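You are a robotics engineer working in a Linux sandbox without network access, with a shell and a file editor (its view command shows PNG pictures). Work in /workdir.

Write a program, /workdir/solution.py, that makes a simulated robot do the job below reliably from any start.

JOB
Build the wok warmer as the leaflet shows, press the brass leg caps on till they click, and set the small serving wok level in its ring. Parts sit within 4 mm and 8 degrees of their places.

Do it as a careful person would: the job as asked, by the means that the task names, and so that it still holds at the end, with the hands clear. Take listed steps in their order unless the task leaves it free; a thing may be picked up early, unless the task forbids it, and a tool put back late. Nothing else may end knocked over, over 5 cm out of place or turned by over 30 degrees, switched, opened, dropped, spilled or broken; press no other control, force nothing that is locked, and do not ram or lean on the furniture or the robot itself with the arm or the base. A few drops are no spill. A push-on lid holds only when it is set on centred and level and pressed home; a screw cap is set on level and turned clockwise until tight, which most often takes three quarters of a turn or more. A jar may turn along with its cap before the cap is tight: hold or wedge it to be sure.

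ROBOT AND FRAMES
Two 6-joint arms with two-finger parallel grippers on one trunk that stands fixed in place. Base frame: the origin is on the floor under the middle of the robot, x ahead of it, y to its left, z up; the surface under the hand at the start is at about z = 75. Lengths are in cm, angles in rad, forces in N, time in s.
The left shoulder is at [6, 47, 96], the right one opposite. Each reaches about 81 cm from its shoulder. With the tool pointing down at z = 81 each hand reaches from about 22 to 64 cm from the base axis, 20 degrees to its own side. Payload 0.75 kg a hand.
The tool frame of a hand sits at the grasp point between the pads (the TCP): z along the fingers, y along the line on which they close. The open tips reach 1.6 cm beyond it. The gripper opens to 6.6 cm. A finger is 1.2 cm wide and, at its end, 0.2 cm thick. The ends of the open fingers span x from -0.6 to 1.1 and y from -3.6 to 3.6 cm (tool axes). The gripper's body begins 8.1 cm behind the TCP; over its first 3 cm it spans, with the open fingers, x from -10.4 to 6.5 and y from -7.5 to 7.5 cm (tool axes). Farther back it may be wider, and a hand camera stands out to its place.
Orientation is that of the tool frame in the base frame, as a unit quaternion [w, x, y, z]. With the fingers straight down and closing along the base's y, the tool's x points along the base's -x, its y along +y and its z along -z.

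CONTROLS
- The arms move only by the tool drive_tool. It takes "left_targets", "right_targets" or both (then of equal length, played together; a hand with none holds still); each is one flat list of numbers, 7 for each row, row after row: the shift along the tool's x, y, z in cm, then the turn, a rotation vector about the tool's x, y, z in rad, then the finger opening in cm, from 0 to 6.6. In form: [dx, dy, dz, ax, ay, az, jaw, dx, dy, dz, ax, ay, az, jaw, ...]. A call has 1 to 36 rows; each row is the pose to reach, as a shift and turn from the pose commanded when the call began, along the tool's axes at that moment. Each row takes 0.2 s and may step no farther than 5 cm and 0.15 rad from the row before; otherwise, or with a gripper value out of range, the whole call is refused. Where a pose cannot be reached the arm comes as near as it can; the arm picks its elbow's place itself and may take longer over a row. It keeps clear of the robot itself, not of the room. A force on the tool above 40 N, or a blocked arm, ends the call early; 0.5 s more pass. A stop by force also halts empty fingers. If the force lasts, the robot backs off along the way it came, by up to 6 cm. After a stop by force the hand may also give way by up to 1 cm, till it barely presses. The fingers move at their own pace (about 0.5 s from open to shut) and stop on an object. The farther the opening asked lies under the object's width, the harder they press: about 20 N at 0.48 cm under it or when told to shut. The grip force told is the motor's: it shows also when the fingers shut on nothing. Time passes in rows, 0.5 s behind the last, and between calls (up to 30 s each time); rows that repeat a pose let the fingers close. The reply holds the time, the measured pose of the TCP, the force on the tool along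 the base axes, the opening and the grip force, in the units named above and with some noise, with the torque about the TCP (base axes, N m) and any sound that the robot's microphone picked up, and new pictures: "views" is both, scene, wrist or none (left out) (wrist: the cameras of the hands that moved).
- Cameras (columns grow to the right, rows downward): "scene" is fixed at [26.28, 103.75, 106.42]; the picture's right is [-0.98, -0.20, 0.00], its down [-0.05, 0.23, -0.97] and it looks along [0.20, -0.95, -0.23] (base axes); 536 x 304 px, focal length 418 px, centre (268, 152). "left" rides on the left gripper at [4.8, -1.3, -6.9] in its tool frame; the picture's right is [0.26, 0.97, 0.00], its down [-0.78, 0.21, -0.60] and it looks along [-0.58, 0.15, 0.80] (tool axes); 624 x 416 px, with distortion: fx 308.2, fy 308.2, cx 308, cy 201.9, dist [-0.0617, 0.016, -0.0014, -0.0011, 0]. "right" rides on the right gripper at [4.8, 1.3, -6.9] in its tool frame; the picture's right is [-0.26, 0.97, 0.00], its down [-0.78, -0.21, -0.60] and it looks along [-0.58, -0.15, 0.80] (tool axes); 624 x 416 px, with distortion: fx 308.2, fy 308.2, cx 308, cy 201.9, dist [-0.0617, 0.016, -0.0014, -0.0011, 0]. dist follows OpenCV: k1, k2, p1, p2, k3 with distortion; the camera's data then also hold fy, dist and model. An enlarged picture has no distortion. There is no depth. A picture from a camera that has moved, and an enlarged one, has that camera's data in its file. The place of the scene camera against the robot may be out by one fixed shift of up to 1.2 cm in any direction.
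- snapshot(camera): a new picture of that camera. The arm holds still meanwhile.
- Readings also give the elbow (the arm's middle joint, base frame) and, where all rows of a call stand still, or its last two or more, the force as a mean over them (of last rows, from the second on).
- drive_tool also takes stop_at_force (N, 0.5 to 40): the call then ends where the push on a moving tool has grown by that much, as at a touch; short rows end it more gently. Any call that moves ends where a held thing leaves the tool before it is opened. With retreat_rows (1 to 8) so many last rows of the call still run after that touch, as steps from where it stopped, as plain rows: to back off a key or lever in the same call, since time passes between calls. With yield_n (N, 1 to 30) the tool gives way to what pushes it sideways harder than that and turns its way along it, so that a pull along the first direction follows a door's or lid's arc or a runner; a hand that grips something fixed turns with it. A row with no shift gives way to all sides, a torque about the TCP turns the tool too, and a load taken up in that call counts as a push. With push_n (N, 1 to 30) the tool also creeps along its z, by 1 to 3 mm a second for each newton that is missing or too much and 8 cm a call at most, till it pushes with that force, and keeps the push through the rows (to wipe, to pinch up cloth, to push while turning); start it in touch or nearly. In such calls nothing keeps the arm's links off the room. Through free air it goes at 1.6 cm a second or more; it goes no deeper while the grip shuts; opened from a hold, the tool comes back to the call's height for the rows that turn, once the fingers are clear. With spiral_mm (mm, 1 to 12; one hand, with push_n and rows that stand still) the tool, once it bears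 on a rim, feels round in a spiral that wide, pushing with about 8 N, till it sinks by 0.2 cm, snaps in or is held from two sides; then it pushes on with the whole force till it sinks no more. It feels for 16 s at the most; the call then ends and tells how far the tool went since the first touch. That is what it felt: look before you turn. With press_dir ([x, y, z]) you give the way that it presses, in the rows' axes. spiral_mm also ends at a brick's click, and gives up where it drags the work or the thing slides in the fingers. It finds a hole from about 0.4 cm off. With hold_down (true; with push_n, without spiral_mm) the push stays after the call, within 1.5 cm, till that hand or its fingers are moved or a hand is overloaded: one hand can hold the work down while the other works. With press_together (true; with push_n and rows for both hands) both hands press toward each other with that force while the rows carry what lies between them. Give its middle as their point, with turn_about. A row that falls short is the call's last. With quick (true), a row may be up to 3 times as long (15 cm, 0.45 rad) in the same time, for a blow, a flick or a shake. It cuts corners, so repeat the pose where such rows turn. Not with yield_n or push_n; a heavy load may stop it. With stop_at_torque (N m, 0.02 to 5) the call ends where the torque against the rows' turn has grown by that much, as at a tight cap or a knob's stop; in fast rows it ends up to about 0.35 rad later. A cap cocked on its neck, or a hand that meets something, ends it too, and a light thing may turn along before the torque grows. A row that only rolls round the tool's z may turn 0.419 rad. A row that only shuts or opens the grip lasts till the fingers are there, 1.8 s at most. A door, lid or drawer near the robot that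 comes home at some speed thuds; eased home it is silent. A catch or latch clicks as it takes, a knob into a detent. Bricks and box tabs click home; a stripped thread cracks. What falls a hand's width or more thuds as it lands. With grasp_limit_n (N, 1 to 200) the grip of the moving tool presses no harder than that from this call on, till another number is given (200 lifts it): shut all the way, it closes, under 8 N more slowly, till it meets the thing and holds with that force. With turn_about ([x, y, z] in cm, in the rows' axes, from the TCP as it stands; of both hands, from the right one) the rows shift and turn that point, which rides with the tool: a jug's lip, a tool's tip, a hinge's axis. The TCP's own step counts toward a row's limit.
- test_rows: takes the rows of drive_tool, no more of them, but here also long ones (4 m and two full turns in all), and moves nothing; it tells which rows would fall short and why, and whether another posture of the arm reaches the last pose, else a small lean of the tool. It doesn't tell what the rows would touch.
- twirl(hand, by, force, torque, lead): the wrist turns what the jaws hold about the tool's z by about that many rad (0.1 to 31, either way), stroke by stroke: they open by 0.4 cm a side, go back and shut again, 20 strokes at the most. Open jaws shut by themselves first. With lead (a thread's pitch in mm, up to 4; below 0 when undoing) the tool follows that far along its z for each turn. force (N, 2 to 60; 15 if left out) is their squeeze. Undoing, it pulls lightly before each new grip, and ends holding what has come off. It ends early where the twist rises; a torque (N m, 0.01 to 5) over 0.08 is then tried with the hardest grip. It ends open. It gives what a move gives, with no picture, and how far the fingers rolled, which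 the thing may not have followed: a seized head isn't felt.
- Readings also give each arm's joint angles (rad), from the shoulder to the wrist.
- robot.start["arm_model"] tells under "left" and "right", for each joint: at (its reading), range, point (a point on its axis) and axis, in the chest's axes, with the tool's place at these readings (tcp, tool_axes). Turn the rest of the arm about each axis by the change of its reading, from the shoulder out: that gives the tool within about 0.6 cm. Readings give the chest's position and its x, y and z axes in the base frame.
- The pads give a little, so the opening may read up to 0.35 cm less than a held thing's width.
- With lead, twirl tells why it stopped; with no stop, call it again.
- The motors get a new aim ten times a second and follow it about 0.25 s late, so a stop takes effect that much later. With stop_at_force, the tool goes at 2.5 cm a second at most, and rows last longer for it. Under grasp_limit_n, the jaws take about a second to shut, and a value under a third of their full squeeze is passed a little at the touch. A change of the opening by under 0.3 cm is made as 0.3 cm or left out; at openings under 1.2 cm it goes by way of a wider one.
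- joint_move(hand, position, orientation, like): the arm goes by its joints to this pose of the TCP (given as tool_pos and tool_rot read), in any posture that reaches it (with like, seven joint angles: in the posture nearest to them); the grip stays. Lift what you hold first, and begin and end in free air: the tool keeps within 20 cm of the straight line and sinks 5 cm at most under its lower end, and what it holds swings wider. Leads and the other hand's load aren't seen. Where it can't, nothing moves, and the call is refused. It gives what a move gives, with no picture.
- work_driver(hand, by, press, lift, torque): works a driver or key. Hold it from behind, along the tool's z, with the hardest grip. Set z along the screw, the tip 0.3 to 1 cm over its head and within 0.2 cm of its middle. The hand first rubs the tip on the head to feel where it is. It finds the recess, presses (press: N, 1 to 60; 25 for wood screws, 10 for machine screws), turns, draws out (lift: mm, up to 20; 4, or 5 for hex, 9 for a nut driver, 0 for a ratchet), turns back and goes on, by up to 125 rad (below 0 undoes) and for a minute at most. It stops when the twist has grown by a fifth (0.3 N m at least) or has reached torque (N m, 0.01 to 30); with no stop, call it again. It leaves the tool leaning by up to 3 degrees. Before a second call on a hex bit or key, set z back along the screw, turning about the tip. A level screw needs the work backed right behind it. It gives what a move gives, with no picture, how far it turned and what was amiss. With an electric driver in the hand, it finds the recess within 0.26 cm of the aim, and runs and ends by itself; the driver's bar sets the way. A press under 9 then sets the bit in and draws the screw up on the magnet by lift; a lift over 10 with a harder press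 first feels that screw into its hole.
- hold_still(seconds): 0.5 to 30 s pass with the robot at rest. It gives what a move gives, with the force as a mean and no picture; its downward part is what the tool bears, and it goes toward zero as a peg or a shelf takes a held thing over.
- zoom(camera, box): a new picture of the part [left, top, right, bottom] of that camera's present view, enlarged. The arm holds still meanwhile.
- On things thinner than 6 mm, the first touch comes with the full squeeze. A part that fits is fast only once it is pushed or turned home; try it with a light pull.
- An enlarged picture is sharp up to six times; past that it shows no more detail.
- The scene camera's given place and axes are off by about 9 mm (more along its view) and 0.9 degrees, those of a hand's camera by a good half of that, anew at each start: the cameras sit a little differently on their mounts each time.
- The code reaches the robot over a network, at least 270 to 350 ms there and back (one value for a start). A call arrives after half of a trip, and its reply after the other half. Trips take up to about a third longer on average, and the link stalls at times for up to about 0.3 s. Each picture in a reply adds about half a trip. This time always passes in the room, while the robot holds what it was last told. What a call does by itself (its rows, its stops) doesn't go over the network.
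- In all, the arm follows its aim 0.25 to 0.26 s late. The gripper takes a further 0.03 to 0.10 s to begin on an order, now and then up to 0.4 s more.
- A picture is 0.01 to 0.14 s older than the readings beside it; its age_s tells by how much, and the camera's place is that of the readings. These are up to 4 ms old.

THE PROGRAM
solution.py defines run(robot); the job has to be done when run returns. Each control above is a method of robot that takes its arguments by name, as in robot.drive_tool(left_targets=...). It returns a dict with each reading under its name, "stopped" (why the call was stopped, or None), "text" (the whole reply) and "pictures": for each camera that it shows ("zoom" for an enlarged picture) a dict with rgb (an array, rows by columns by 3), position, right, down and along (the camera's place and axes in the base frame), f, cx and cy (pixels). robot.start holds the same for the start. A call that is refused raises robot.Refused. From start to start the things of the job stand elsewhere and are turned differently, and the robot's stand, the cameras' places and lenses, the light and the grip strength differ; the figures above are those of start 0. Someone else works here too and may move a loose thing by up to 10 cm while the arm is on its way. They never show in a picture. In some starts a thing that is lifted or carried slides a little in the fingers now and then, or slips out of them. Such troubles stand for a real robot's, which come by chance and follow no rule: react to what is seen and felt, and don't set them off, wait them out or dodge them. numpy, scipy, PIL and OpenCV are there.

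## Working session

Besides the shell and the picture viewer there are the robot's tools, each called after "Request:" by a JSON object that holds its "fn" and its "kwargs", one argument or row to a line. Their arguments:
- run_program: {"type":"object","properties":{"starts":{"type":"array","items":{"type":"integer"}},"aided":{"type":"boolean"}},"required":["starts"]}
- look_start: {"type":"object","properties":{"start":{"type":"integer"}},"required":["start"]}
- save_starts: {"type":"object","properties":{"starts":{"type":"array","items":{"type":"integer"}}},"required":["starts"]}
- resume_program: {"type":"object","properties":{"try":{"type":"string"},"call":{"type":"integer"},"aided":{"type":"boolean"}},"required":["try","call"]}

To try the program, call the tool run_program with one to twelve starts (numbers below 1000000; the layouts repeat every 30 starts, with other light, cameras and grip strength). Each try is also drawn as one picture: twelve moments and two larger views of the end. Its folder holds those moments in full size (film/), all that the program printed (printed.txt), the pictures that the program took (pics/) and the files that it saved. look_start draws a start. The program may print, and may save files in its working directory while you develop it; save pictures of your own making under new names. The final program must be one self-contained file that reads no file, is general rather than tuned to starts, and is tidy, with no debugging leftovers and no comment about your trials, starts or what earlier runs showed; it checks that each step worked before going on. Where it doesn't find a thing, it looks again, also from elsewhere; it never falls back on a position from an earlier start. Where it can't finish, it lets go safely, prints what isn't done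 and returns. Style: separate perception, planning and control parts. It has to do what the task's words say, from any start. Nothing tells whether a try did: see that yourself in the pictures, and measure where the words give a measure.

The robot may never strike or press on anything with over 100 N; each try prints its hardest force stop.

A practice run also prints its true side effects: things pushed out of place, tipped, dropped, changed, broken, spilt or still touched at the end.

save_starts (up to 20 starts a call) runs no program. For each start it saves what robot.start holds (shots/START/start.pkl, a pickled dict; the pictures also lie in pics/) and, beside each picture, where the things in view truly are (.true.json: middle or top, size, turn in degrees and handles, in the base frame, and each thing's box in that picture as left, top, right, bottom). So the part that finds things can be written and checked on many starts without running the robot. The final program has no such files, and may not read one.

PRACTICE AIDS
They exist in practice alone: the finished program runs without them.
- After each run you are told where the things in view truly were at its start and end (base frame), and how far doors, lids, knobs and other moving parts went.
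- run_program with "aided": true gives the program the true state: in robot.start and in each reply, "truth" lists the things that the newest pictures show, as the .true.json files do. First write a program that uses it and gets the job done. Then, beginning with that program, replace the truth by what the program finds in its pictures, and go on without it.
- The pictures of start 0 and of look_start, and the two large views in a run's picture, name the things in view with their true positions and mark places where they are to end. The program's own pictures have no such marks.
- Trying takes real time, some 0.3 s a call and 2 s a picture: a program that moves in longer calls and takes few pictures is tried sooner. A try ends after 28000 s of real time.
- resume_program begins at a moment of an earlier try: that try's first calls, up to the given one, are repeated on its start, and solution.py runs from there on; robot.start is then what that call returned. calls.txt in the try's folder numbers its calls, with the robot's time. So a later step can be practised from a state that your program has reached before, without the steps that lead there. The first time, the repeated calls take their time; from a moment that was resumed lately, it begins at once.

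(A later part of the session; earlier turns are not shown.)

```bash
cd /workdir; cat src/60_control.py src/74_planner.py
```

```text
# ----------------------------------------------------------------------------
# Control: moving soft, rubbing joints to where they are wanted
# ----------------------------------------------------------------------------

class Trouble(Exception):
    """A step did not go as planned and has to be looked at afresh."""


class Arm:
    """One arm. `aim` is what the motors are told; friction leaves each joint a `BAND` behind it."""

    BAND = np.array([3.0, 13.0, 7.5, 3.0, 3.5, 3.0]) * 1e-3
    STIFFNESS = np.array([43.0, 265.0, 227.0, 10.4, 37.0, 10.4]) * 100  # N cm per rad

    def __init__(self, rig, side):
        self.rig, self.side = rig, side
        self.chain = Kinematics(side, rig.robot.start)
        self.first_picture = rig.robot.start["pictures"][side]
        self.read(rig.robot.start)
        self.aim, self.way = self.q.copy(), np.zeros(6)
        self.jaw = Hand.WIDEST

    def read(self, reply):
        self.q = self.chain.joints_of_reply(reply)
        self.opening = reply[self.side + "_width"]
        self.force = np.array(reply.get(self.side + "_mean force", reply[self.side + "_wrist_force"]))

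    @property
    def pose(self):
        return self.chain.tool(self.q)

    def rows_needed(self, a, b):
        step = difference(self.chain.forward(b), self.chain.forward(a))
        return max(np.linalg.norm(step[:3]) / 4.2, np.linalg.norm(step[3:]) / 0.115, np.abs(b - a).max() / 0.16)

    def send(self, aims, rests=1, **options):
        """Plays joint aims as rows of drive_tool; tells why it ended early, or None."""
        rows, last = [], self.aim
        for aim in aims:
            count = max(int(np.ceil(self.rows_needed(last, aim))), 1)
            rows += [last + (aim - last) * (k + 1) / count for k in range(count)]
            last = aim
        rows += [last] * rests
        while rows:
            origin, targets = inverse(self.chain.forward(self.aim)), []
            for aim in rows[:36]:
                step = origin @ self.chain.forward(aim)
                if np.linalg.norm(rotation_vector(step)) > 2.0:
                    break
                targets.append([*step[:3, 3], *rotation_vector(step), self.jaw])
            reply = self.rig.call("drive_tool", **{self.side + "_targets": np.ravel(targets).tolist()}, **options)
            self.aim, rows = rows[len(targets) - 1], rows[len(targets):]
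            if reply["stopped"] or "out of reach" in reply["text"]:
                self.aim, self.way = self.q.copy(), np.zeros(6)
                return reply["stopped"] or "out of reach"
        return None

    def follow(self, path, pace=1.0, rests=1, free=True, **options):
        """Takes the joints through `path`, leading each by its friction.

        `pace` is the share of the top speed, for all or for each point. After a `free` move, what is left
        between aim and joint is taken as the motors' own error, and the next move starts from it.
        """
        start, last, aim, aims = self.q, self.q, self.aim, []
        for q, speed in zip(path, np.broadcast_to(pace, len(path))):
            moving = np.abs(q - last) > 0.0008
            self.way = np.where(moving, np.sign(q - last), self.way)
            count = max(int(np.ceil(self.rows_needed(last, q) / speed)), 1)
            aims += [np.where(moving, last + (q - last) * (k + 1) / count + self.way * self.BAND, aim) for k in range(count)]
            last, aim = np.where(moving, q, last), aims[-1]
        stopped = self.send(aims, rests, **options)
        if free and not stopped:
            slid = (np.abs(self.q - start) > 0.002) & (last != start)
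            self.aim = np.where(slid, self.q + self.way * self.BAND, np.clip(self.aim, self.q - self.BAND, self.q + self.BAND))
        return stopped

    def move(self, path, pace=1.0, rests=1, **options):
        """Follows a path through free air."""
        stopped = self.follow(path, pace, rests, **options)
        miss = np.linalg.norm(self.pose[:3, 3] - self.chain.tool(path[-1])[:3, 3])
        if stopped or miss > 2.0:
            raise Trouble(f"the {self.side} arm did not arrive ({stopped or 'held back'})")

    def joints_near(self, T, point, lever):
        """Joints that bring a point of the hand to its place at pose T, turning no big joint back by a hair.

        A wrong turn of the hand counts as much as the shift that it makes at the end of `lever`.
        """
        here = apply(self.pose, point)
        weights = np.repeat([1, lever], 3) / 0.02
        error = weights * np.r_[apply(T, point) - here, difference(T, self.pose)[3:]]
        J = weights[:, None] * self.chain.jacobian(self.q + self.chain.offsets, here)
        usable = np.ones(6, bool)
        for _ in range(3):
            step = np.linalg.lstsq(np.vstack([J * usable, np.eye(6) / 0.1]), np.r_[error, np.zeros(6)], rcond=None)[0]
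            usable[:3] &= ~((step * self.way < 0) & (np.abs(step) < (0.003, 0.012, 0.012, 0, 0, 0)))[:3]
        return self.q + step * usable

    def creep(self, T, point, lever=3.3, free=True):
        """A short and exact move, too slow to set the arm swinging."""
        q = self.joints_near(T, point, lever)
        self.follow([q], pace=min(0.12, self.rows_needed(self.q, q) / 3.5 + 1e-6), rests=0, free=free)

    def settle(self, T, point, lever=3.3):
        """Creeps until a point of the hand is at its place."""
        for _ in range(3):
            self.creep(T, point, lever)
            if np.linalg.norm(apply(self.pose, point) - apply(T, point)) < 0.09:
                break

    def slide(self, T, pace=0.3):
        """A straight move."""
        poses = straight(self.pose, T)
        if self.chain.slack(poses).min() < -0.05:
            raise Trouble(f"the {self.side} arm can't reach so far")
        self.move(self.chain.joints(poses), pace, rests=0)

    def strain(self, force):
        """How far the aims have to lie beyond the joints for the hand to push with this force."""
        return force @ self.chain.jacobian(self.q, self.chain.forward(self.q)[:3, 3])[:3] / self.STIFFNESS

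    def push(self, T, force, rows=3):
        """Holds the hand to the pose T while it pushes with a force."""
        aim = self.chain.joints(T) + self.strain(force)
        self.way = np.sign(aim - self.q)
        return self.send(np.linspace(self.aim, aim + self.way * self.BAND, rows + 1)[1:])

    def relax(self):
        self.send(np.linspace(self.aim, self.q, 3)[1:])
        self.way = np.zeros(6)

    def grip(self, opening):
        self.jaw = float(np.clip(opening, 0, Hand.WIDEST))
        self.send([self.aim])


class Rig:
    """The robot: both arms and their cameras."""

    def __init__(self, robot):
        self.robot = robot
        self.left, self.right = Arm(self, "left"), Arm(self, "right")
        self.arms = (self.left, self.right)
        self.reply, self.clicks = robot.start, 0

    def other(self, arm):
        return self.right if arm is self.left else self.left

    def call(self, name, **arguments):
        self.reply = getattr(self.robot, name)(**arguments)
        self.clicks += any(sound in str(self.reply.get("heard")) for sound in ("snap", "click"))
        if "left_tool_pos" in self.reply:
            for arm in self.arms:
                arm.read(self.reply)
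        return self.reply

    def view(self, arm, picture, margin):
        other = self.other(arm)
        return View(picture, arm.chain.camera(arm.q), moved(arm.pose, Hand.fingers(arm.opening)),
                    moved(other.pose, Hand.solids(other.opening)), margin)

    def look(self, arm, margin=0.08):
        arm.send([], rests=1, views="wrist")
        return self.view(arm, self.reply["pictures"][arm.side], margin)

    def enlarge(self, arm, points, border):
        """A picture of just that part of the arm's view in which these points lie, with a border (cm) round them."""
        whole = self.view(arm, arm.first_picture, 0.0)
        pixels = np.clip(whole.project(points), 0, whole.size)
        half = np.ptp(pixels, axis=0) / 2 + whole.focal * border / np.linalg.norm(points.mean(0) - whole.eye)
        half = np.clip((half / whole.size).max(), 1 / 12, 1 / 2) * whole.size
        centre = np.clip((pixels.min(0) + pixels.max(0)) / 2, half, whole.size - half)
        picture = self.call("zoom", camera=arm.side, box=np.r_[centre - half, centre + half].astype(int).tolist())["pictures"]["zoom"]
        view = self.view(arm, picture, 0.08)
        swing = inverse(arm.chain.forward(arm.q) @ arm.chain.given_mount) @ given_camera_pose(picture)
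        view.camera = view.camera @ pose(rotation=swing[:3, :3])
        return view
# ----------------------------------------------------------------------------
# Planning: how a part gets to its place, and the base within reach
# ----------------------------------------------------------------------------

RING_LEVEL = Base.FLOOR + 7.8

# The leaflet's steps in their order: for each kind of part, how deep it goes in and its poses on the base.
DESIGN = {
    HOLDER: (0.6, [shift(z=Base.FLOOR)]),
    CELL: (2.3, [shift(z=Base.FLOOR + 0.3)]),
    COLLAR: (0.9, [shift(z=Base.FLOOR + 0.3 + CELL.height - 0.9)]),
    PLATE: (1.06, [raised(T, Base.FLOOR) for T in Base.SLOTS]),
    LEG: (1.2, [shift(x, y, Base.FLOOR) for x, y in Base.SOCKETS]),
    RING: (1.6, [shift(z=RING_LEVEL)]),
    CAP: (1.0, [shift(x, y, RING_LEVEL + RING.height) for x, y in Base.SOCKETS]),
    WOK: (1.0, [shift(z=RING_LEVEL + RING.height - 0.92)]),
}


@dataclass
class Transfer:
    """One arm takes a part at tool pose `start` and lets go of it at tool pose `end`."""

    arm: Arm
    thing: Thing
    start: np.ndarray
    end: np.ndarray
    place: Place
    cost: float


@dataclass
class Drag:
    """One arm grips a socket at tool pose `start` and draws the base along `way`."""

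    arm: Arm
    start: np.ndarray
    way: np.ndarray
    length: float


class Planner:
    def __init__(self, rig, world):
        self.rig, self.world = rig, world
        self.random = np.random.default_rng(0)

    def shuffled(self, grips, setbacks):
        return grips.costs + 0.5 * setbacks * self.random.random(len(grips.costs))

    def places(self, shape):
        """Where the parts of this shape belong; those farthest from the parts board come first."""
        mouth, poses = DESIGN[shape]
        places = [Place(T, mouth, self.world.base) for T in poses]
        return sorted(places, key=lambda place: -level_distance(place.pose[:3, 3], self.rig.right.chain.shoulder))

    def is_vacant(self, place, shape):
        return all(level_distance(place.pose[:3, 3], thing.pose[:3, 3]) > 1.5 for thing in self.world.all_of(shape) if thing.mounted)

    def free_spots(self, thing):
        """Clear, flat spots: one handy for each arm, and one for both."""
        span = [board.pose[1, 3] for board in self.world.boards]
        spots = grid(np.arange(self.world.front + 5, self.world.back - 10, 1.5), np.arange(min(span) - 10, max(span), 1.5), (0,))
        spots[:, 2] = self.world.floor(spots)
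        room = thing.shape.size + 1.5
        flat = np.ptp(self.world.floor(spots[:, None] + circle(room, 12)[0]), axis=1) == 0
        clear = self.world.obstacles(thing).tree.query(spots + 0.5 * UP)[0] > room + 1
        spots = spots[flat & clear]
        strains = [np.abs(level_distance(spots, arm.chain.shoulder) - 44) for arm in self.rig.arms]
        return [spots[strain.argmin()] for strain in (*strains, np.maximum(*strains)) if len(spots)]

    def stopovers(self, thing):
        """Places where the part may be set down to be taken afresh."""
        places = [place for place in (self.places(thing.shape) if thing.shape in (LEG, PLATE) else [])
                  if all(level_distance(place.pose[:3, 3], other.pose[:3, 3]) > 1.5 for other in self.world.all_of(thing.shape))]
        restings = {LEG: LEG.lying(), PLATE: [], RING: turns_about_z(16)[:4], WOK: turns_about_z(12)[:6],
                    COLLAR: COLLAR.standing()}.get(thing.shape, thing.shape.standing() + thing.shape.lying())
        return places + [Place(pose(spot) @ resting) for spot in self.free_spots(thing) for resting in restings]

    def transfer(self, thing, goal, setbacks=0):
        """The next move of a part toward its goal: straight there, or by way of a stopover.

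        After setbacks the grips are shuffled, so that one that has failed isn't tried over and over.
        """
        grips = GRIPS[thing.shape]
        costs = self.shuffled(grips, setbacks)
        obstacles = self.world.obstacles(thing)
        starts = [Options(arm, grips, aligned(thing), obstacles, grips.opening) for arm in self.rig.arms]
        ends = [Options(arm, grips, goal.pose, obstacles, grips.release) for arm in self.rig.arms]

        def cheapest(firsts, seconds, place):
            found, usable = [], (grips.costs < Grips.ROUGH) | (tilt_of(place.pose) > 1)
            for first, second in zip(firsts, seconds):
                grip, cost = best_grip(np.where(usable, costs, np.inf), first, second)
                if grip is not None:
                    found.append(Transfer(first.arm, thing, first.best_tool(grip), second.best_tool(grip), place, cost))
            return min(found, key=lambda move: move.cost, default=None)

        direct = cheapest(starts, ends, goal)
        if direct:
            return direct
        detours = []
        for place in self.stopovers(thing):
            between = [Options(arm, grips, place.pose, obstacles, grips.opening) for arm in self.rig.arms]
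            first = cheapest(starts, between, place)
            if first:
                second = cheapest(between, ends, goal)
                first.cost += 20 + (second.cost if second else 100 * (1 + tilt_of(place.pose)))
                if second or tilt_of(place.pose) < tilt_of(thing.pose) - 0.5:
                    detours.append(first)
        return min(detours, key=lambda move: move.cost, default=None)

    def outlet(self, hold, goals):
        """A move of the held part, just as it sits in the hand: to one of the goals, else back, else to any free spot."""
        thing, grips = hold.thing, GRIPS[hold.thing.shape]
        held = Grips(grips.width, grips.opening, grips.symmetries, [(inverse(hold.in_hand), 0.0)])
        as_it_is = [Place(pose(spot + height * UP) @ thing.shape.resting(turned @ thing.pose)) for height in (0, 0.7, 1.5, 3)
                    for spot in self.free_spots(thing) for turned in turns_about_z(8)]
        obstacles = self.world.obstacles(thing)
        for place in goals + ([hold.origin] + self.stopovers(thing)) * (hold.deliveries < 4) + as_it_is:
            ends = Options(hold.arm, held, place.pose, obstacles, grips.release)
            if best_grip(held.costs, ends)[0] is not None:
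                return Transfer(hold.arm, thing, hold.arm.pose, ends.best_tool(0), place, 0.0)
        raise Trouble(f"there is no place to put the {thing.shape.name} down")

    def press(self, cap, setbacks=0):
        """The arm that is to press the cap with its shut fingertips, and its tool pose at the touch."""
        found = []
        for arm in self.rig.arms:
            options = Options(arm, PRESSES, cap.pose, self.world.obstacles(cap), 0.0)
            grip, cost = best_grip(self.shuffled(PRESSES, 4 * setbacks), options)
            if grip is not None:
                found.append((cost, arm, options.best_tool(grip)))
        if not found:
            raise Trouble("no hand can reach a cap to press it")
        return min(found, key=lambda choice: choice[0])[1:]

    def awkwardness(self, centres):
        """How badly a base at these centres lies for the arms."""
        left, right = (level_distance(centres, arm.chain.shoulder) for arm in self.rig.arms)
        return np.maximum(right - 53, 0) + 0.5 * np.maximum(left - 55, 0)

    def draws(self, centre, room):
        """(arm, way, ends) of the straight draws of the base from here. An arm is strong only toward its shoulder."""
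        for arm in self.rig.arms:
            for angle in azimuth(arm.chain.shoulder - centre) + np.linspace(-0.36, 0.36, 7):
                lengths = np.arange(1, 15)
                ends = centre + lengths[:, None] * heading(angle)
                clear = np.logical_and.accumulate(room(ends) > np.minimum(0.9, room(centre[None]) - 0.1) + 0.05 * lengths)
                if clear[1]:
                    yield arm, heading(angle), ends[clear][1:]

    def drag(self, setbacks=0):
        """The next draw that brings the base nearer to the arms, or None if none is worth while."""
        base = self.world.base
        centre, points = base.pose[:3, 3], self.world.obstacles(base).points
        tree = cKDTree(points[level_distance(points, centre) > Base.RADIUS - 0.5, :2])

        def room(centres):
            return np.minimum(tree.query(centres[:, :2])[0], centres[:, 0] - self.world.front + 1) - Base.RADIUS

        choices = []
        for arm, way, ends in self.draws(centre, room):
            for end in ends:
                later = [self.awkwardness(second).min() + 1.5 for _, _, second in self.draws(end, room)]
                cost = min([self.awkwardness(end), *later]) + 0.1 * self.awkwardness(end)
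                choices.append((cost, arm, way, level_distance(end, centre)))
        options = {arm: Options(arm, SOCKET_GRIPS, base.pose, self.world.obstacles(), SOCKET_GRIPS.opening) for arm in self.rig.arms}
        tools = base.pose @ SOCKET_GRIPS.poses
        for cost, arm, way, length in sorted(choices, key=lambda choice: choice[0]):
            if cost > 1.1 * self.awkwardness(centre) - 2.2:
                break
            leading = unit((tools[:, :3, 3] - centre) * (1, 1, 0)) @ way
            usable = (leading > 0.4) & (arm.chain.slack(pose(length * way) @ tools) > 0.05)
            grip, _ = best_grip(self.shuffled(SOCKET_GRIPS, setbacks) + np.where(usable, 6 * (1 - leading), np.inf), options[arm])
            if grip is not None:
                return Drag(arm, tools[grip], way, length)
        return None


def like(goal, T, shape):
    """Of the poses in which the shape looks as it does at `goal`, the one nearest to T."""
    symmetries = GRIPS[shape].symmetries
    if len(symmetries) >= 24:
        return frame(goal[:3, 3], goal[:3, 2], T[:3, 0])
    return max(goal @ symmetries, key=lambda same: same[:3, 0] @ T[:3, 0])


def aligned(thing):
    """The thing's pose; a round part is turned so that its x axis points up the slope."""
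    if len(GRIPS[thing.shape].symmetries) < 24 or tilt_of(thing.pose) < 0.05:
        return thing.pose
    return frame(thing.pose[:3, 3], thing.pose[:3, 2], UP)
```

```bash
cd /workdir; cat src/80_worker.py src/90_job.py
```

```text
# ----------------------------------------------------------------------------
# Control: taking parts, setting them in, pressing caps and drawing the base
# ----------------------------------------------------------------------------

def fits_grip(arm, width):
    """Whether the fingers stand as they do on something this wide."""
    return max(width - 0.45, 0.08) < arm.opening < width + 0.3


def is_at(thing, place, height=0.33):
    miss = difference(thing.pose, like(place.pose, thing.pose, thing.shape))
    return np.linalg.norm(miss[:2]) < 0.34 and -0.33 < miss[2] < height and np.linalg.norm(miss[3:]) < 0.11


class Worker:
    """Carries out the planner's moves, checking each of them."""

    TIPS = np.array([Hand.TIP_X, 0.0, Hand.TIP_Z - 0.5])

    def __init__(self, rig, world, scout, inspector):
        self.rig, self.world, self.scout, self.inspector = rig, world, scout, inspector

    def enter(self, arm, T, way, least):
        """Takes the hand to a pose in the clear, at least so far from T along `way`."""
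        for last_try in (False, True):
            router = Router(self.world, arm)
            spare = min(balls_gap(arm_balls(arm.chain, arm.chain.joints(pose(d * way) @ T)), router.other) for d in (0, least))
            path = router.route(router.doorway(T, way, least)) if spare > 3 or last_try else None
            if path:
                return arm.move(path)
            if last_try:
                raise Trouble(f"the {arm.side} arm finds no way")
            self.scout.park(self.rig.other(arm))

    def leave(self, arm, way, least):
        arm.slide(Router(self.world, arm).doorway(arm.pose, way, least))

    def face(self, arm, T, opening):
        """Brings the open hand to just behind the pose T."""
        arm.jaw = opening
        self.enter(arm, T, -T[:3, 2], Options.BACK)
        arm.slide(T @ shift(z=-Options.BACK))

    def clasp(self, arm, T, width):
        """Goes on to the pose T and shuts the hand on something this wide."""
        arm.slide(T @ shift(z=-2.4))
        arm.settle(T @ shift(z=-1.7), self.TIPS)
        arm.creep(T @ shift(z=-0.8), self.TIPS)
        arm.creep(T, self.TIPS, free=False)
        if np.linalg.norm(apply(arm.pose, self.TIPS) - apply(T, self.TIPS)) > 0.4:
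            self.leave(arm, -T[:3, 2], Options.BACK)
            raise Trouble("a finger has met something")
        opening = arm.jaw
        arm.grip(0)
        if not fits_grip(arm, width):
            self.let_go(arm, opening)
            raise Trouble("the fingers have shut on the wrong thing")

    def let_go(self, arm, opening):
        arm.relax()
        arm.grip(opening)
        self.world.hold = None
        self.leave(arm, -arm.pose[:3, 2], Options.BACK)

    def draw(self, drag):
        """Slides the base over the table by one of its sockets."""
        arm, base = drag.arm, self.world.base
        grip = inverse(base.pose) @ drag.start
        self.scout.park(self.rig.other(arm))
        self.face(arm, drag.start, SOCKET_GRIPS.opening)
        fit = self.world.fit_base(self.rig.look(arm), base.pose, freedom(0.3, 0.01))
        if fit.support < 0.38:
            raise Lost(base)
        self.clasp(arm, fit.pose @ grip, SOCKET_GRIPS.width)
        origin, force, gone = arm.pose, 9.0, 0.0
        while gone < drag.length - 0.8 and force < 30 and arm.opening > 1.5:
            spin = turn_z(yaw_of(arm.pose) - yaw_of(origin))
            ahead = pose(origin[:3, 3] + (gone + 0.5) * drag.way, (spin @ origin)[:3, :3])
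            if arm.push(ahead, force * drag.way):
                break
            step = (arm.pose[:3, 3] - origin[:3, 3]) @ drag.way - gone
            gone, force = gone + step, force + (2 if step < 0.7 else -1.5 if step > 1.5 else 0)
        self.world.place_base(pose((arm.pose - origin)[:3, 3] * (1, 1, 0)) @ base.pose)
        base.lost = True
        self.let_go(arm, SOCKET_GRIPS.opening)

    def take(self, move):
        arm, thing, grips = move.arm, move.thing, GRIPS[move.thing.shape]
        self.face(arm, move.start, grips.opening)
        believed = thing.pose
        self.inspector.inspect(arm, thing)
        start = like(thing.pose, believed, thing.shape) @ inverse(believed) @ move.start
        self.clasp(arm, start, grips.width)
        racked = thing.shape in (LEG, PLATE) and tilt_of(thing.pose) < 0.5
        self.world.hold = Hold(arm, thing, inverse(start) @ thing.pose, Place(thing.pose, 1.2 * racked))
        arm.slide(raised(arm.pose, 1.6), pace=0.15)
        self.leave(arm, UP, 1.5)

    def feel(self):
        """Makes sure that the held part is still between the fingers."""
        hold = self.world.hold
        hold.follow()
        if not fits_grip(hold.arm, GRIPS[hold.thing.shape].width):
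            raise Trouble(f"the {hold.thing.shape.name} has slipped")

    def watch(self, place, anew):
        hold, end = self.world.hold, self.tool_at(place)
        self.inspector.watch(self.rig.other(hold.arm), hold.thing, end @ hold.in_hand, end, anew)

    def measure(self, place, looseness, thorough=False):
        """Finds out how the part sits in the hand. Over the base the other hand looks too; from two sides if `thorough`."""
        self.feel()
        hold = self.world.hold
        arm, thing, watcher = hold.arm, hold.thing, self.rig.other(hold.arm)
        earlier = []
        if thorough and place.base:
            earlier, then = [self.inspector.overview(watcher, thing)], arm.pose
            self.watch(place, anew=True)
        views = [self.rig.look(arm)]
        if place.base:
            views += [self.inspector.overview(watcher, thing)] + earlier
            self.inspector.anchor(views)
        for view in earlier:
            view.correct(arm.pose @ inverse(then))
        hold.follow()
        twists = freedom((0.25, 0.2, 0.25), (0.03, 0.08, 0.03), arm.pose, pivot=apply(arm.pose, self.TIPS), origin=thing.pose[:3, 3])
        if self.inspector.gauge(thing, views, looseness * twists).support < 0.35:
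            if place.base:
                raise Trouble(f"the {thing.shape.name} can't be made out in the hand")
            hold.follow()
        hold.in_hand = inverse(arm.pose) @ thing.pose

    def tool_at(self, place):
        """The tool pose that has the held part at its place; where room is short, the part may stay a little aslant."""
        hold = self.world.hold
        arm, thing, obstacles = hold.arm, hold.thing, self.world.obstacles(hold.thing)
        goal = like(place.pose, thing.pose, thing.shape)
        slant = np.cross(goal[:3, 2], thing.pose[:3, 2])
        slant *= min(1, min(0.12, 0.3 / thing.shape.size) / (np.linalg.norm(slant) + 1e-9))
        for share in (0, 0.5, 1):
            T = twisted(goal, np.r_[0, 0, 0, share * slant]) @ inverse(hold.in_hand)
            if arm.chain.slack(T) > -0.03 and obstacles.hand(T, arm.opening) > -0.1:
                return T
        raise Trouble(f"the {thing.shape.name} sits badly in the hand")

    def lower(self, place, hover, heights=()):
        """Brings the part exactly to `hover` over its place, then down by steps; tells how high the hand stays."""
        hold, end = self.world.hold, self.tool_at(place)
        arm, point, lever = hold.arm, hold.in_hand[:3, 3], max(3.3, hold.thing.shape.size)
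        if hover:
            arm.settle(raised(end, hover), point, lever)
        for height in heights:
            arm.creep(raised(end, height), point, lever, free=height > place.mouth)
        return (apply(arm.pose, point) - apply(end, point))[2]

    def line_up(self, place):
        """Brings the part to just over its place."""
        arm, end = self.world.hold.arm, self.tool_at(place)
        arm.slide(raised(end, max(arm.pose[2, 3] - end[2, 3], place.mouth + 1.8)))
        arm.slide(raised(end, place.mouth + 1.3))
        self.lower(place, place.mouth + 0.75)

    def thread(self, place):
        """Lowers the part a little way into its counterpart; tells whether all of its underside has gone in."""
        self.measure(place, 0.5, thorough=True)
        self.lower(place, place.mouth + 0.4, place.mouth + np.array([0.12, -0.2, -0.55]))
        self.measure(place, 0.4)
        thing = self.world.hold.thing
        underside = thing.cloud[thing.shape.cloud[:, 2] < 0.05]
        return apply(inverse(place.pose), underside)[:, 2].max() < place.mouth - 0.15 and is_at(thing, place, place.mouth)

    def seat(self, place):
        """Takes the part down the rest of the way; tells whether the hand got there. A cap slides down its pin by itself."""
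        arm, end = self.world.hold.arm, self.tool_at(place)
        if self.world.hold.thing.shape is CAP and place.base:
            return self.lower(place, None, [0.3]) < 0.7
        height = self.lower(place, None, [-0.1])
        for force in (3, 7):
            if height > 0.12:
                arm.push(end, -force * UP)
                height = self.lower(place, None)
        return height < 0.3

    def lift(self, height):
        arm = self.world.hold.arm
        arm.relax()
        arm.slide(raised(arm.pose, height), pace=0.15)

    def insert(self, place):
        for _ in range(3):
            self.measure(place, 1.0)
            self.line_up(place)
            if self.thread(place) and self.seat(place):
                return
            self.lift(place.mouth + 1.8 - self.lower(place, None))
        raise Trouble(f"the {self.world.hold.thing.shape.name} does not go in")

    def deliver(self, move):
        """Sets the held part down at the place of the move."""
        hold, place = self.world.hold, move.place
        arm, thing = hold.arm, hold.thing
        hold.deliveries += 1
        self.feel()
        self.enter(arm, move.end, UP, place.mouth + 2.5)
        self.feel()
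        if place.base:
            self.watch(place, anew=False)
        if place.mouth:
            self.insert(place)
        else:
            self.line_up(place)
            self.lower(place, None, [0.3, -0.1])
        hold.follow()
        self.let_go(arm, GRIPS[thing.shape].release)

    def check(self, move):
        """Makes sure that the part has stayed in its place without the hand."""
        thing = move.thing
        views = [self.rig.look(move.arm), self.inspector.overview(self.rig.other(move.arm), thing)]
        self.inspector.anchor(views)
        if self.inspector.gauge(thing, views, freedom(0.15, 0.03)).support < 0.4:
            raise Lost(thing)
        if not is_at(thing, move.place):
            raise Trouble(f"the {thing.shape.name} has not stayed in its place")
        thing.pose, thing.mounted = like(move.place.pose, thing.pose, thing.shape), True

    def press(self, arm, T):
        """Presses down with the shut fingertips from the tool pose T, ever harder, until it clicks."""
        world, tip, clicks = self.world, np.array([Hand.TIP_X, 0.0, Hand.TIP_Z]), self.rig.clicks
        self.face(arm, T, 0.0)
        fit = world.fit_base(self.rig.look(arm), world.base.pose, Inspector.ASTRAY)
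        if fit.support < 0.4:
            raise Lost(world.base)
        T = fit.pose @ inverse(world.base.pose) @ T
        arm.slide(raised(T, 1.3))
        arm.settle(raised(T, 0.7), tip)
        for height in (0.3, -0.1):
            arm.creep(raised(T, height), tip, free=False)
        target = apply(T, tip)
        for force in range(4, 29, 3):
            drift = apply(arm.pose, tip) - target
            if self.rig.clicks > clicks or np.linalg.norm(drift) > 0.8:
                break
            T = shift(-0.7 * drift[0], -0.7 * drift[1]) @ T
            if arm.push(T, -force * UP):
                break
        arm.relax()
        self.leave(arm, UP, 2.0)

    def back_off(self):
        """Takes a hand that has run into trouble up into the clear, and notes if it has lost its part."""
        hold = self.world.hold
        hold.arm.relax()
        self.leave(hold.arm, UP, 1.5)
        if not fits_grip(hold.arm, GRIPS[hold.thing.shape].width):
            self.world.hold, hold.thing.lost = None, True
# ----------------------------------------------------------------------------
# The job
# ----------------------------------------------------------------------------

class Unfinished(Exception):
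    """A step has failed time after time."""


class Job:
    TRIES = 10

    def __init__(self, robot):
        self.rig, self.world = Rig(robot), World()
        self.scout = Scout(self.rig, self.world)
        self.inspector = Inspector(self.rig, self.world, self.scout)
        self.planner = Planner(self.rig, self.world)
        self.worker = Worker(self.rig, self.world, self.scout, self.inspector)
        self.setbacks = 0

    def persist(self, step, *arguments):
        """Repeats a step until it has gone through, each time setting right first what the last try has left."""
        for self.setbacks in range(self.TRIES):
            try:
                self.set_right()
                return step(*arguments)
            except (Trouble, self.rig.robot.Refused) as trouble:
                reason = self.note(trouble)
        raise Unfinished(reason)

    def note(self, trouble):
        return str(trouble)

    def set_right(self):
        """Takes a loaded hand into the clear and finds what is lost."""
        world = self.world
        if world.hold:
            self.worker.back_off()
        if world.base and world.base.lost:
            self.calibrate(self.rig.other(world.hold.arm) if world.hold else self.inspector.nearest_arm(world.base.centre), 0)
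        for thing in [thing for thing in world.things if thing.lost]:
            world.things.remove(thing)
            self.inspector.find(thing.shape, thing.centre, len(world.all_of(thing.shape)) + 1)

    def calibrate(self, arm, count):
        self.scout.park(self.rig.other(arm))
        self.scout.calibrate(arm, count)

    def survey(self):
        self.scout.park(self.rig.left)
        self.world.forget_parts()
        views, centre = self.scout.survey(), self.world.boards[0].centre
        if not self.inspector.confirm(CAP, views, centre, PARTS_BOARD.half + 11, 4):
            self.inspector.find(CAP, centre, 4)

    def bring_base_near(self):
        for _ in range(4):
            drag = self.planner.drag(self.setbacks)
            if drag is None or self.setbacks > 3:
                return
            self.worker.draw(drag)
            self.scout.seek_base(drag.arm)

    def get_ready(self):
        left, right = self.rig.arms
        for arm, count in ((left, 8), (right, 7), (left, 0)):
            self.persist(self.calibrate, arm, count)
        self.persist(self.survey)
        self.persist(self.bring_base_near)
        for arm, count in ((left, 0), (right, 4)):
            self.persist(self.calibrate, arm, count)

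    def candidates(self, shape, place):
        """The loose parts that may go to a place, known well enough to be taken; one that lies there already comes first."""
        world = self.world
        if not world.loose(shape):
            self.inspector.find(shape, world.boards[shape in (RING, WOK)].centre, len(world.all_of(shape)) + 1)
        for thing in world.loose(shape):
            if not thing.studied and (tilt_of(thing.pose) > 0.1 or shape is WOK) and not self.inspector.study(thing):
                raise Lost(thing)
        centre = apply(place.pose, shape.middle)
        return [thing for thing in world.loose(shape) if np.linalg.norm(thing.centre - centre) < 2.5] or world.loose(shape)

    def next_move(self, shape, place):
        moves = [self.planner.transfer(thing, place, self.setbacks) for thing in self.candidates(shape, place)]
        if not any(moves):
            raise Trouble(f"no hand can bring a {shape.name} to its place")
        return min(filter(None, moves), key=lambda move: move.cost)

    def mount(self, shape, place):
        for _ in range(3):
            hold = self.world.hold
            if hold:
                move = self.planner.outlet(hold, [place] * (hold.deliveries < 2))
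            else:
                move = self.next_move(shape, place)
                self.worker.take(move)
            self.worker.deliver(move)
            if move.place is place:
                self.worker.check(move)
                return move.thing
        raise Trouble(f"the {shape.name} gets no nearer to its place")

    def press(self, cap, clicks):
        self.worker.press(*self.planner.press(cap, self.setbacks))
        if self.rig.clicks == clicks:
            raise Trouble("a cap has not clicked")

    def build(self):
        for shape in DESIGN:
            for place in self.planner.places(shape):
                if self.planner.is_vacant(place, shape):
                    clicks = self.rig.clicks
                    thing = self.persist(self.mount, shape, place)
                    if shape is CAP:
                        self.persist(self.press, thing, clicks)

    def finish(self):
        """Puts down what a hand still holds, and takes both hands away."""
        for _ in range(3):
            with suppress(Trouble, self.rig.robot.Refused):
                if self.world.hold:
                    self.worker.back_off()
                if self.world.hold:
                    self.worker.deliver(self.planner.outlet(self.world.hold, []))
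                for arm in self.rig.arms:
                    self.scout.park(arm)
                return

    def undone(self):
        missing = {shape: len(poses) - sum(thing.mounted for thing in self.world.all_of(shape)) for shape, (_, poses) in DESIGN.items()}
        return ", ".join(f"{shape.name} ({count})" for shape, count in missing.items() if count)


def run(robot):
    job = Job(robot)
    try:
        job.get_ready()
        job.build()
    except Unfinished as reason:
        print(f"Not finished, because {reason}. Not mounted: {job.undone()}.")
    job.finish()
```

```bash
cd /workdir; cat src/75_scout.py src/76_inspector.py src/52_search.py
```

```text
# ----------------------------------------------------------------------------
# Looking round: where to put the cameras, and what they tell of the world
# ----------------------------------------------------------------------------

class Scout:
    """Moves the hand cameras about and keeps the world up to date."""

    def __init__(self, rig, world):
        self.rig, self.world = rig, world
        self.calibration = Calibration(arm.chain for arm in rig.arms)
        self.relief = np.full(4, 0.2)

    def go(self, arm, poses):
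        """Takes the hand to the first of these poses that it can get to; if it is hemmed in, it rises first."""
        if not self.world.is_loaded(arm):
            arm.jaw = Hand.WIDEST
        router, tried = Router(self.world, arm), []
        for T in islice(filter(router.allows, poses), 12):
            tried.append(T)
            path = router.route(T)
            if path:
                return arm.move(path)
        if tried and router.clearance(arm.q) < Router.MARGIN:
            arm.jaw = min(arm.jaw, arm.opening)
            arm.move([router.above(arm.q, 6)], pace=0.3)
            path = next(filter(None, map(router.route, tried)), None)
            if path:
                return arm.move(path)
        raise Trouble(f"the {arm.side} arm finds no way")

    def park(self, arm):
        if np.linalg.norm(difference(arm.pose, rest_pose(arm.chain))) > 3:
            self.go(arm, [rest_pose(arm.chain)])

    def stances(self, arm, target, distance, facing=None, pitch=0.1):
        """Poses from which the arm's camera sees the target, the nearest to the wish first."""
        radial = azimuth(target - arm.chain.shoulder)
        facing = radial if facing is None else facing
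        changes = grid((0, 4, 9, 15), np.linspace(-1.5, 1.5, 11), np.linspace(-0.8, 0.8, 9))
        order = np.argsort(((changes / (6, 0.6, 0.3)) ** 2).sum(1))
        return (view_pose(arm.chain, target, distance + d, facing + f, pitch + p) for d, f, p in changes[order])

    def look_at(self, arm, target, distance, **wish):
        self.go(arm, self.stances(arm, np.asarray(target, float), distance, **wish))
        return self.rig.look(arm)

    def sight_base(self, arm, view):
        """Finds the base in a fresh view and learns from it about the arm."""
        world, fits = self.world, []
        believed = world.base.pose if world.base else np.eye(4)
        if self.calibration.sightings:
            doubt = self.calibration.doubt(arm.chain, arm.q)
            if np.linalg.norm(doubt[:3]) < 1.5:
                fits.append(world.fit_base(view, believed, doubt))
        if not fits or fits[0].support < 0.55:
            fits += find_base(view, world.assembly(), yaw_of(believed))
        fits = [fit for fit in fits if fit.support > 0.42 and fit.seen > 0.55]
        if not fits:
            return False
        fit = best_of(fits)
        self.calibration.add(arm.chain, arm.q, fit)
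        world.place_base(quarter_near(self.calibration.base_pose(), believed))
        if not any(plate.mounted for plate in world.all_of(PLATE)):
            self.find_open_side(relief(view, quarter_near(fit.pose, world.base.pose), world.solids(world.base)))
        return True

    def find_open_side(self, seen):
        """Turns the base so that its open side is the one that has looked most even."""
        self.relief = np.where(np.isnan(seen), self.relief, 0.6 * self.relief + 0.4 * seen)
        quarters = self.relief.argmin() - Base.OPEN
        self.relief = np.roll(self.relief, -quarters)
        self.world.place_base(self.world.base.pose @ turn_z(quarters * np.pi / 2))

    def seek_base(self, arm):
        """Looks where the base was seen last, then all over the middle of the table."""
        places = [self.world.base.pose[:2, 3]] if self.world.base else []
        for x, y in places + [(48, 8), (40, -2), (40, 20), (56, 0), (56, 18), (46, -14), (46, 30)]:
            self.go(arm, self.stances(arm, np.array([x, y, TABLE]), 33))
            if self.sight_base(arm, self.rig.look(arm, margin=0.5)):
                return
        raise Trouble("the base is nowhere to be seen")

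    def calibrate(self, arm, count):
        """Looks at the base from the stances of which least is known."""
        self.seek_base(arm)
        choices = grid((21, 26, 33), np.linspace(-1.8, 1.8, 9), np.linspace(-0.5, 0.55, 6), (230, 390))
        for _ in range(count):
            target = self.world.base.centre
            radial = azimuth(target - arm.chain.shoulder)
            poses = np.array([view_pose(arm.chain, target, d, radial + f, p, (u, 115)) for d, f, p, u in choices])
            joints = arm.chain.joints(poses)
            doubts = [np.linalg.norm(self.calibration.doubt(arm.chain, q)[:3]) if slack > 0.1 else np.inf
                      for q, slack in zip(joints, arm.chain.slack(poses))]
            self.go(arm, poses[np.argsort(np.abs(np.array(doubts) - 1.0))])
            choices = choices[~(np.abs(joints - arm.q).max(1) < 0.35)]
            if not self.sight_base(arm, self.rig.look(arm, margin=0.3)):
                self.seek_base(arm)

    def refine(self, thing, views, twists, count=4):
        """Fits a thing, near where it is believed to be, to the views that show it best."""
        points, solids = thinned(thing.cloud, 40), self.world.solids(thing)
        merits = [view.shows(points).mean() ** 2 / np.linalg.norm(view.eye - thing.centre) for view in views]
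        best = [views[k] for k in np.argsort(merits)[::-1][:count] if merits[k] > 0.3 * max(merits)]
        return fit_shape(thing.shape, best or views[:1], thing.pose, twists, solids)

    def search(self, shape, views, centre, reach, restings, count=1):
        """Up to `count` things of this shape, not known yet, that the views show within `reach` of the centre."""
        cell = 0.28 + shape.size / 45
        places = grid(*[np.arange(-r, r, cell) + c for c, r in zip(centre, np.broadcast_to(reach, 2))], (TABLE,))
        places = places[self.world.contains(places)]
        if not isinstance(shape, Board):
            places[:, 2] = self.world.floor(places)
            for other in self.world.things:
                if isinstance(other.shape, Turned):
                    places = places[level_distance(places, other.centre) > 0.8 * other.shape.radius + 0.3]
        scores = np.array([sweep(shape, resting, views, places, cell) for resting in restings])
        found = []
        for k in peaks(places, scores.max(0) - 0.11, 1.5 * shape.size, count + 2):
            tilt = 0.003 if isinstance(shape, Board) else min(0.12, 0.4 / shape.size)
            likely = np.argsort(-scores[:, k])[:10 if shape in (RING, WOK) else 3]
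            fit = best_of([self.refine(Thing(shape, pose(places[k]) @ restings[i]), views,
                                       freedom((0.4, 0.4, 0.25), (tilt, tilt, 0.1))) for i in likely])
            if fit.support > 0.3:
                found.append((fit.support * scores[:, k].max(), Thing(shape, fit.pose)))
        return [thing for _, thing in sorted(found, key=lambda pair: -pair[0])[:count]]

    def look_round(self, arm, centre, offsets, facing):
        return [self.look_at(arm, (*(centre[:2] + offset), TABLE + 1), 28, facing=facing + 0.02 * offset[1])
                for offset in np.array(offsets, float)]

    def find_board(self, arm, shape, side):
        """Looks over the board that lies to this side of the base; gives the views."""
        front, back = self.world.front, self.world.back
        centre, views = np.array([(front + back) / 2, self.world.base.pose[1, 3] + 28 * side]), []
        reach = (back - front) / 2 - shape.half[0] + 3, 16
        for offsets in ([(-15, -8), (-15, 8), (4, 8), (4, -8)], [(-6, 0), (12, 0), (-6, 16 * side), (-6, -16 * side)]):
            views += self.look_round(arm, centre, offsets, -0.15 * side)
            found = self.search(shape, views, centre, reach, shape.standing())
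            if found:
                T = found[0].pose
                self.world.boards.append(Thing(shape, levelled(T)))
                return views
        raise Trouble(f"the {shape.name} is nowhere to be seen")

    def take_stock(self, views, board, wanted):
        """Adds the things on and round a board that are still missing; tells whether all are there now."""
        for shape, count in wanted.items():
            for rack in {PLATE: PLATE_RACKS, LEG: LEG_RACKS}.get(shape, []):
                thing = Thing(shape, board.pose @ rack)
                if all(level_distance(other.centre, thing.centre) > 2 for other in self.world.all_of(shape)):
                    if self.refine(thing, views, freedom(0.15, 0.015)).support > 0.25:
                        self.world.things.append(thing)
            for restings in (shape.standing(), shape.restings()):
                missing = count - len(self.world.all_of(shape))
                if missing > 0:
                    self.world.things += self.search(shape, views, board.pose[:2, 3], board.shape.half + 11, restings, missing)
        return all(len(self.world.all_of(shape)) >= count for shape, count in wanted.items())

    def find_clutter(self, views):
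        """Strongly coloured stuff on the bare table, such as cloth, which the fingers are to keep out of."""
        cells = grid(np.arange(self.world.front, self.world.back, 0.5), np.arange(-70, 60, 0.5), (TABLE + 0.5,))
        cells = cells[self.world.floor(cells, 1.5) == TABLE]
        cells = cells[self.world.obstacles().tree.query(cells)[0] > 1.2]
        coloured, shown = np.zeros((2, len(cells)))
        for view in views:
            pixels = view.project(cells)[None]
            colours = sample(view.colours(1.6), pixels)[0]
            shown += view.is_free(pixels)[0]
            coloured += view.is_free(pixels)[0] & (colours @ GREEN > 0.25)
        cells = cells[(coloured > 1) & (coloured == shown)]
        self.world.clutter = np.vstack([cells, cells + UP])

    def survey(self):
        """Finds the boards and all parts but the caps; gives the views of the parts board."""
        (left, right), world = self.rig.arms, self.world
        views = self.find_board(right, PARTS_BOARD, -1)
        board = world.boards[0]
        centre, (length, width) = board.pose[:3, 3], board.shape.half
        world.front, world.back, world.right = centre[0] - length - 4, centre[0] + length + 4, centre[1] - width - 14
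        for offsets, facing in (([(13, -9), (14, 5), (-3, -17), (-5, 15)], 0.2), ([(-18, 0), (0, 0), (17, -13), (15, 13)], 0.6),
                                ([(-16, -18), (-16, 18), (5, 22), (5, -22), (19, 0)], -0.3)):
            views += self.look_round(right, centre, offsets, facing)
            if self.take_stock(views, board, {CELL: 1, COLLAR: 1, HOLDER: 1, PLATE: 3, LEG: 4}):
                break
        self.find_clutter(views)
        self.park(right)
        wok_views = self.find_board(left, WOK_BOARD, 1)
        board = world.boards[1]
        world.left = board.pose[1, 3] + board.shape.half[1] + 8
        for offsets in ([(-10, 0), (10, 0)], [(-10, -15), (10, -15), (0, 15)]):
            wok_views += self.look_round(left, board.pose[:3, 3], offsets, -0.1)
            if self.take_stock(wok_views, board, {RING: 1, WOK: 1}):
                break
        world.unknown_top = TABLE
        return views
# ----------------------------------------------------------------------------
# Looking closely: at a part before it is taken, and at its place while it goes in
# ----------------------------------------------------------------------------

class Lost(Trouble):
    """A thing is not where it was believed to be."""

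    def __init__(self, thing):
        super().__init__(f"the {thing.shape.name} is not where it was")
        thing.lost = True


class Inspector:
    """Measures single things from close by."""

    ASTRAY = freedom(0.3, (0.008, 0.008, 0.015))  # how far the base may seem off in a calibrated view
    UNMODELLED = freedom(0.02, 0.002)

    def __init__(self, rig, world, scout):
        self.rig, self.world, self.scout = rig, world, scout

    def nearest_arm(self, point):
        return min(self.rig.arms, key=lambda arm: level_distance(point, arm.chain.shoulder))

    def close_view(self, arm, thing):
        return self.rig.enlarge(arm, thing.cloud, 1.2) if thing.shape.size < 2 else self.rig.look(arm)

    def inspect(self, arm, thing):
        """Sharpens the pose of a thing from where the hand waits to take it."""
        view = self.close_view(arm, thing)
        tilt = 0.08 if 0.1 < tilt_of(thing.pose) < 3.0 else 0.012
        twists = freedom((0.3, 0.3, 0.2), (tilt, tilt, 0.05), pivot=thing.centre, origin=thing.pose[:3, 3])
        fit = fit_shape(thing.shape, [view], thing.pose, twists, self.world.solids(thing))
        if fit.support < 0.42:
            raise Lost(thing)
        thing.pose = fit.pose
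        return fit

    def study(self, thing):
        """Finds out exactly how a thing lies; tells whether it is there at all."""
        shape, arm, solids = thing.shape, self.nearest_arm(thing.centre), self.world.solids(thing)
        points = thinned(thing.cloud, 40)
        self.scout.park(self.rig.other(arm))
        self.scout.go(arm, (T for most in (0.1, 0.35, 1.0) for T in self.scout.stances(arm, thing.centre, 16 + 1.5 * shape.size)
                            if hidden(solids, (T @ arm.chain.mount)[:3, 3], points).mean() <= most))
        view = self.close_view(arm, thing)
        guesses = [thing.pose @ pose(shape.middle) @ turned @ pose(-shape.middle) for turned in shape.lookalikes()]
        tilt = max(0.15 / shape.size ** 0.5, 0.08)
        fit = best_of([fit_shape(shape, [view], T, freedom(0.25, tilt, pivot=thing.centre, origin=T[:3, 3]), solids)
                       for T in guesses])
        thing.pose, thing.studied = fit.pose, True
        return fit.support > (0.6 if shape is CAP else 0.42)

    def confirm(self, shape, views, near, reach, count):
        """Adds what the views suggest and a close look bears out, until the world has `count` things of this shape."""
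        missing = count - len(self.world.all_of(shape))
        for thing in self.scout.search(shape, views, near[:2], reach, shape.restings(), missing + 2):
            if len(self.world.all_of(shape)) < count:
                self.world.things.append(thing)
                if not self.study(thing):
                    self.world.things.remove(thing)
        return len(self.world.all_of(shape)) >= count

    def find(self, shape, near, count):
        """Looks in ever wider circles round a point until the world has `count` things of this shape."""
        world, views = self.world, []
        for reach, offsets in ((14, [(-7, -6), (-7, 6), (6, -6), (6, 6)]), (32, grid((-16, 0, 16), (-20, 0, 20))),
                               (70, grid((-12, 10), (-56, -38, 38, 56)))):
            spots = np.clip(near[:2] + np.array(offsets), (world.front + 4, world.right + 6), (world.back - 6, world.left - 6))
            for spot in sorted(np.unique(spots, axis=0), key=lambda spot: spot[1]):
                arm = self.nearest_arm(spot)
                self.scout.park(self.rig.other(arm))
                views.append(self.scout.look_at(arm, (*spot, TABLE + 1), 28))
            if self.confirm(shape, views, near, reach, count):
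                return
        raise Trouble(f"a {shape.name} is nowhere to be seen")

    def watch(self, arm, thing, goal, end, anew):
        """Sets the arm's camera to see the thing go to its goal, while the other hand works at tool pose `end`.

        With `anew` it looks from another side than it does now.
        """
        worker, shape = self.rig.other(arm), thing.shape
        points = apply(raised(goal, 1.0), thinned(shape.cloud, 30))
        target = 0.6 * points.mean(0) + 0.4 * self.world.base.centre
        radial = azimuth(target - arm.chain.shoulder)
        poses = np.array([view_pose(arm.chain, target, distance + shape.size / 2, radial + facing, pitch) for distance, facing, pitch
                          in grid((23, 28, 34), np.linspace(-1.5, 1.5, 13), (0, 0.3, 0.55, 0.8))])
        busy = np.vstack([arm_balls(worker.chain, q) for q in worker.chain.joints(np.array(
            [worker.pose, end, raised(end, 3), end @ shift(z=-Options.BACK)]))])
        solids = moved(raised(end, 1.0), Hand.solids(worker.opening)) + self.world.solids(thing)
        own_ray, last_ray = (unit((T @ chain.mount)[:3, 3] - target) for T, chain in ((end, worker.chain), (arm.pose, arm.chain)))
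        choices = []
        for T in poses[arm.chain.slack(poses) > 0.1]:
            q, eye = arm.chain.joints(T), (T @ arm.chain.mount)[:3, 3]
            if balls_gap(arm_balls(arm.chain, q), busy) > 3.0:
                ray = unit(eye - target)
                alike = 1.2 * (ray @ own_ray) ** 2 + 3 * anew * (ray @ last_ray) ** 2
                choices.append((3 * hidden(solids, eye, points).mean() + alike + ray[2] ** 2 + (abs(ray @ end[:3, 1]) - 0.6) ** 2
                                + np.linalg.norm(eye - target) / 25 + 0.1 * np.abs(q - arm.q).max(), T))
        self.scout.go(arm, [T for _, T in sorted(choices, key=lambda choice: choice[0])])

    def overview(self, arm, thing):
        """A picture that the base, all on it and the thing just fill."""
        return self.rig.enlarge(arm, np.vstack([other.cloud for other in self.world.things if other.mounted or other is thing]), 0.8)

    def anchor(self, views):
        """Sets the cameras of these views right by the base in them."""
        world = self.world
        fits = [world.fit_base(view, world.base.pose, self.ASTRAY) for view in views]
        best = best_of(fits)
        if best.support < 0.4 or best.count < 60:
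            raise Lost(world.base)
        slip = difference(best.pose, world.base.pose)
        if np.linalg.norm(slip[:2]) > 0.5 or abs(slip[5]) > 0.025:
            world.place_base(levelled(best.pose))
        for view, fit in zip(views, fits):
            information = np.linalg.inv(self.ASTRAY @ self.ASTRAY.T)
            if fit.support > 0.4:
                view.correct(world.base.pose @ inverse(fit.pose))
                information += fit.information
            spread = np.linalg.inv(information) + self.UNMODELLED ** 2
            view.play = transfer(world.base.pose[:3, 3], view.eye) @ np.linalg.cholesky(spread)

    def gauge(self, thing, views, twists):
        """Measures a thing near its believed pose, and farther afield only if it doesn't show well there."""
        best = None
        for scale in (1, 3, 8):
            fit = fit_shape(thing.shape, views, thing.pose, scale * twists, self.world.solids(thing))
            if best is None or fit.support > best.support + 0.04:
                best = fit
            if best.support > 0.66:
                break
        thing.pose = best.pose
        return best
# ----------------------------------------------------------------------------
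# Perception: sweeping a shape over the table to find where it may lie
# ----------------------------------------------------------------------------

def sweep(shape, resting, views, places, cell):
    """How well the views bear out the shape, lying as `resting` on each of the places; from 0 to about 1."""
    total, weight = np.zeros(len(places)), np.full(len(places), 0.6)
    tiles = np.unique(places[:, :2] // 10, axis=0, return_inverse=True)[1].ravel()
    for view in views:
        blur = max(1.3, 5 * cell)
        slopes = [cv2.Sobel(view.colours(blur), -1, *order, scale=-blur / 8) for order in ((1, 0), (0, 1))]
        centres = view.project(places + apply(resting, shape.middle))
        in_view = (np.abs(centres - view.size / 2) < view.size / 2 + 6 * shape.size).all(1)
        for tile in np.unique(tiles[in_view]):
            here = np.flatnonzero(tiles == tile)
            middle = places[here].mean(0)
            outline = Outline(shape, pose(middle) @ resting, view, cropped=False)
            some = slice(None, None, outline.offered // 36 + 1)
            pixels = view.project(outline.points[some, None] + (places[here] - middle))
            rightward, downward = (sample(slope, pixels) for slope in slopes)
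            across, along = (contrast_of(rightward * way[some, None, :1] + downward * way[some, None, 1:], outline.tints[some])
                             for way in (outline.across, outline.along))
            clear = (across - np.abs(along)) / (np.abs(across) + np.abs(along) + shape.faint)
            shown = view.is_free(pixels)
            nearness = 25 / max(np.linalg.norm(middle - view.eye), 20)
            total[here] += nearness * (clear * shown).mean(0)
            weight[here] += nearness * shown.mean(0)
    return total / weight


def peaks(places, scores, apart, count):
    """Indices of the best places that lie at least this far apart."""
    found, scores = [], scores.copy()
    while len(found) < count and scores.max() > 0:
        found.append(scores.argmax())
        scores[np.linalg.norm(places - places[found[-1]], axis=1) < apart] = 0
    return found
```

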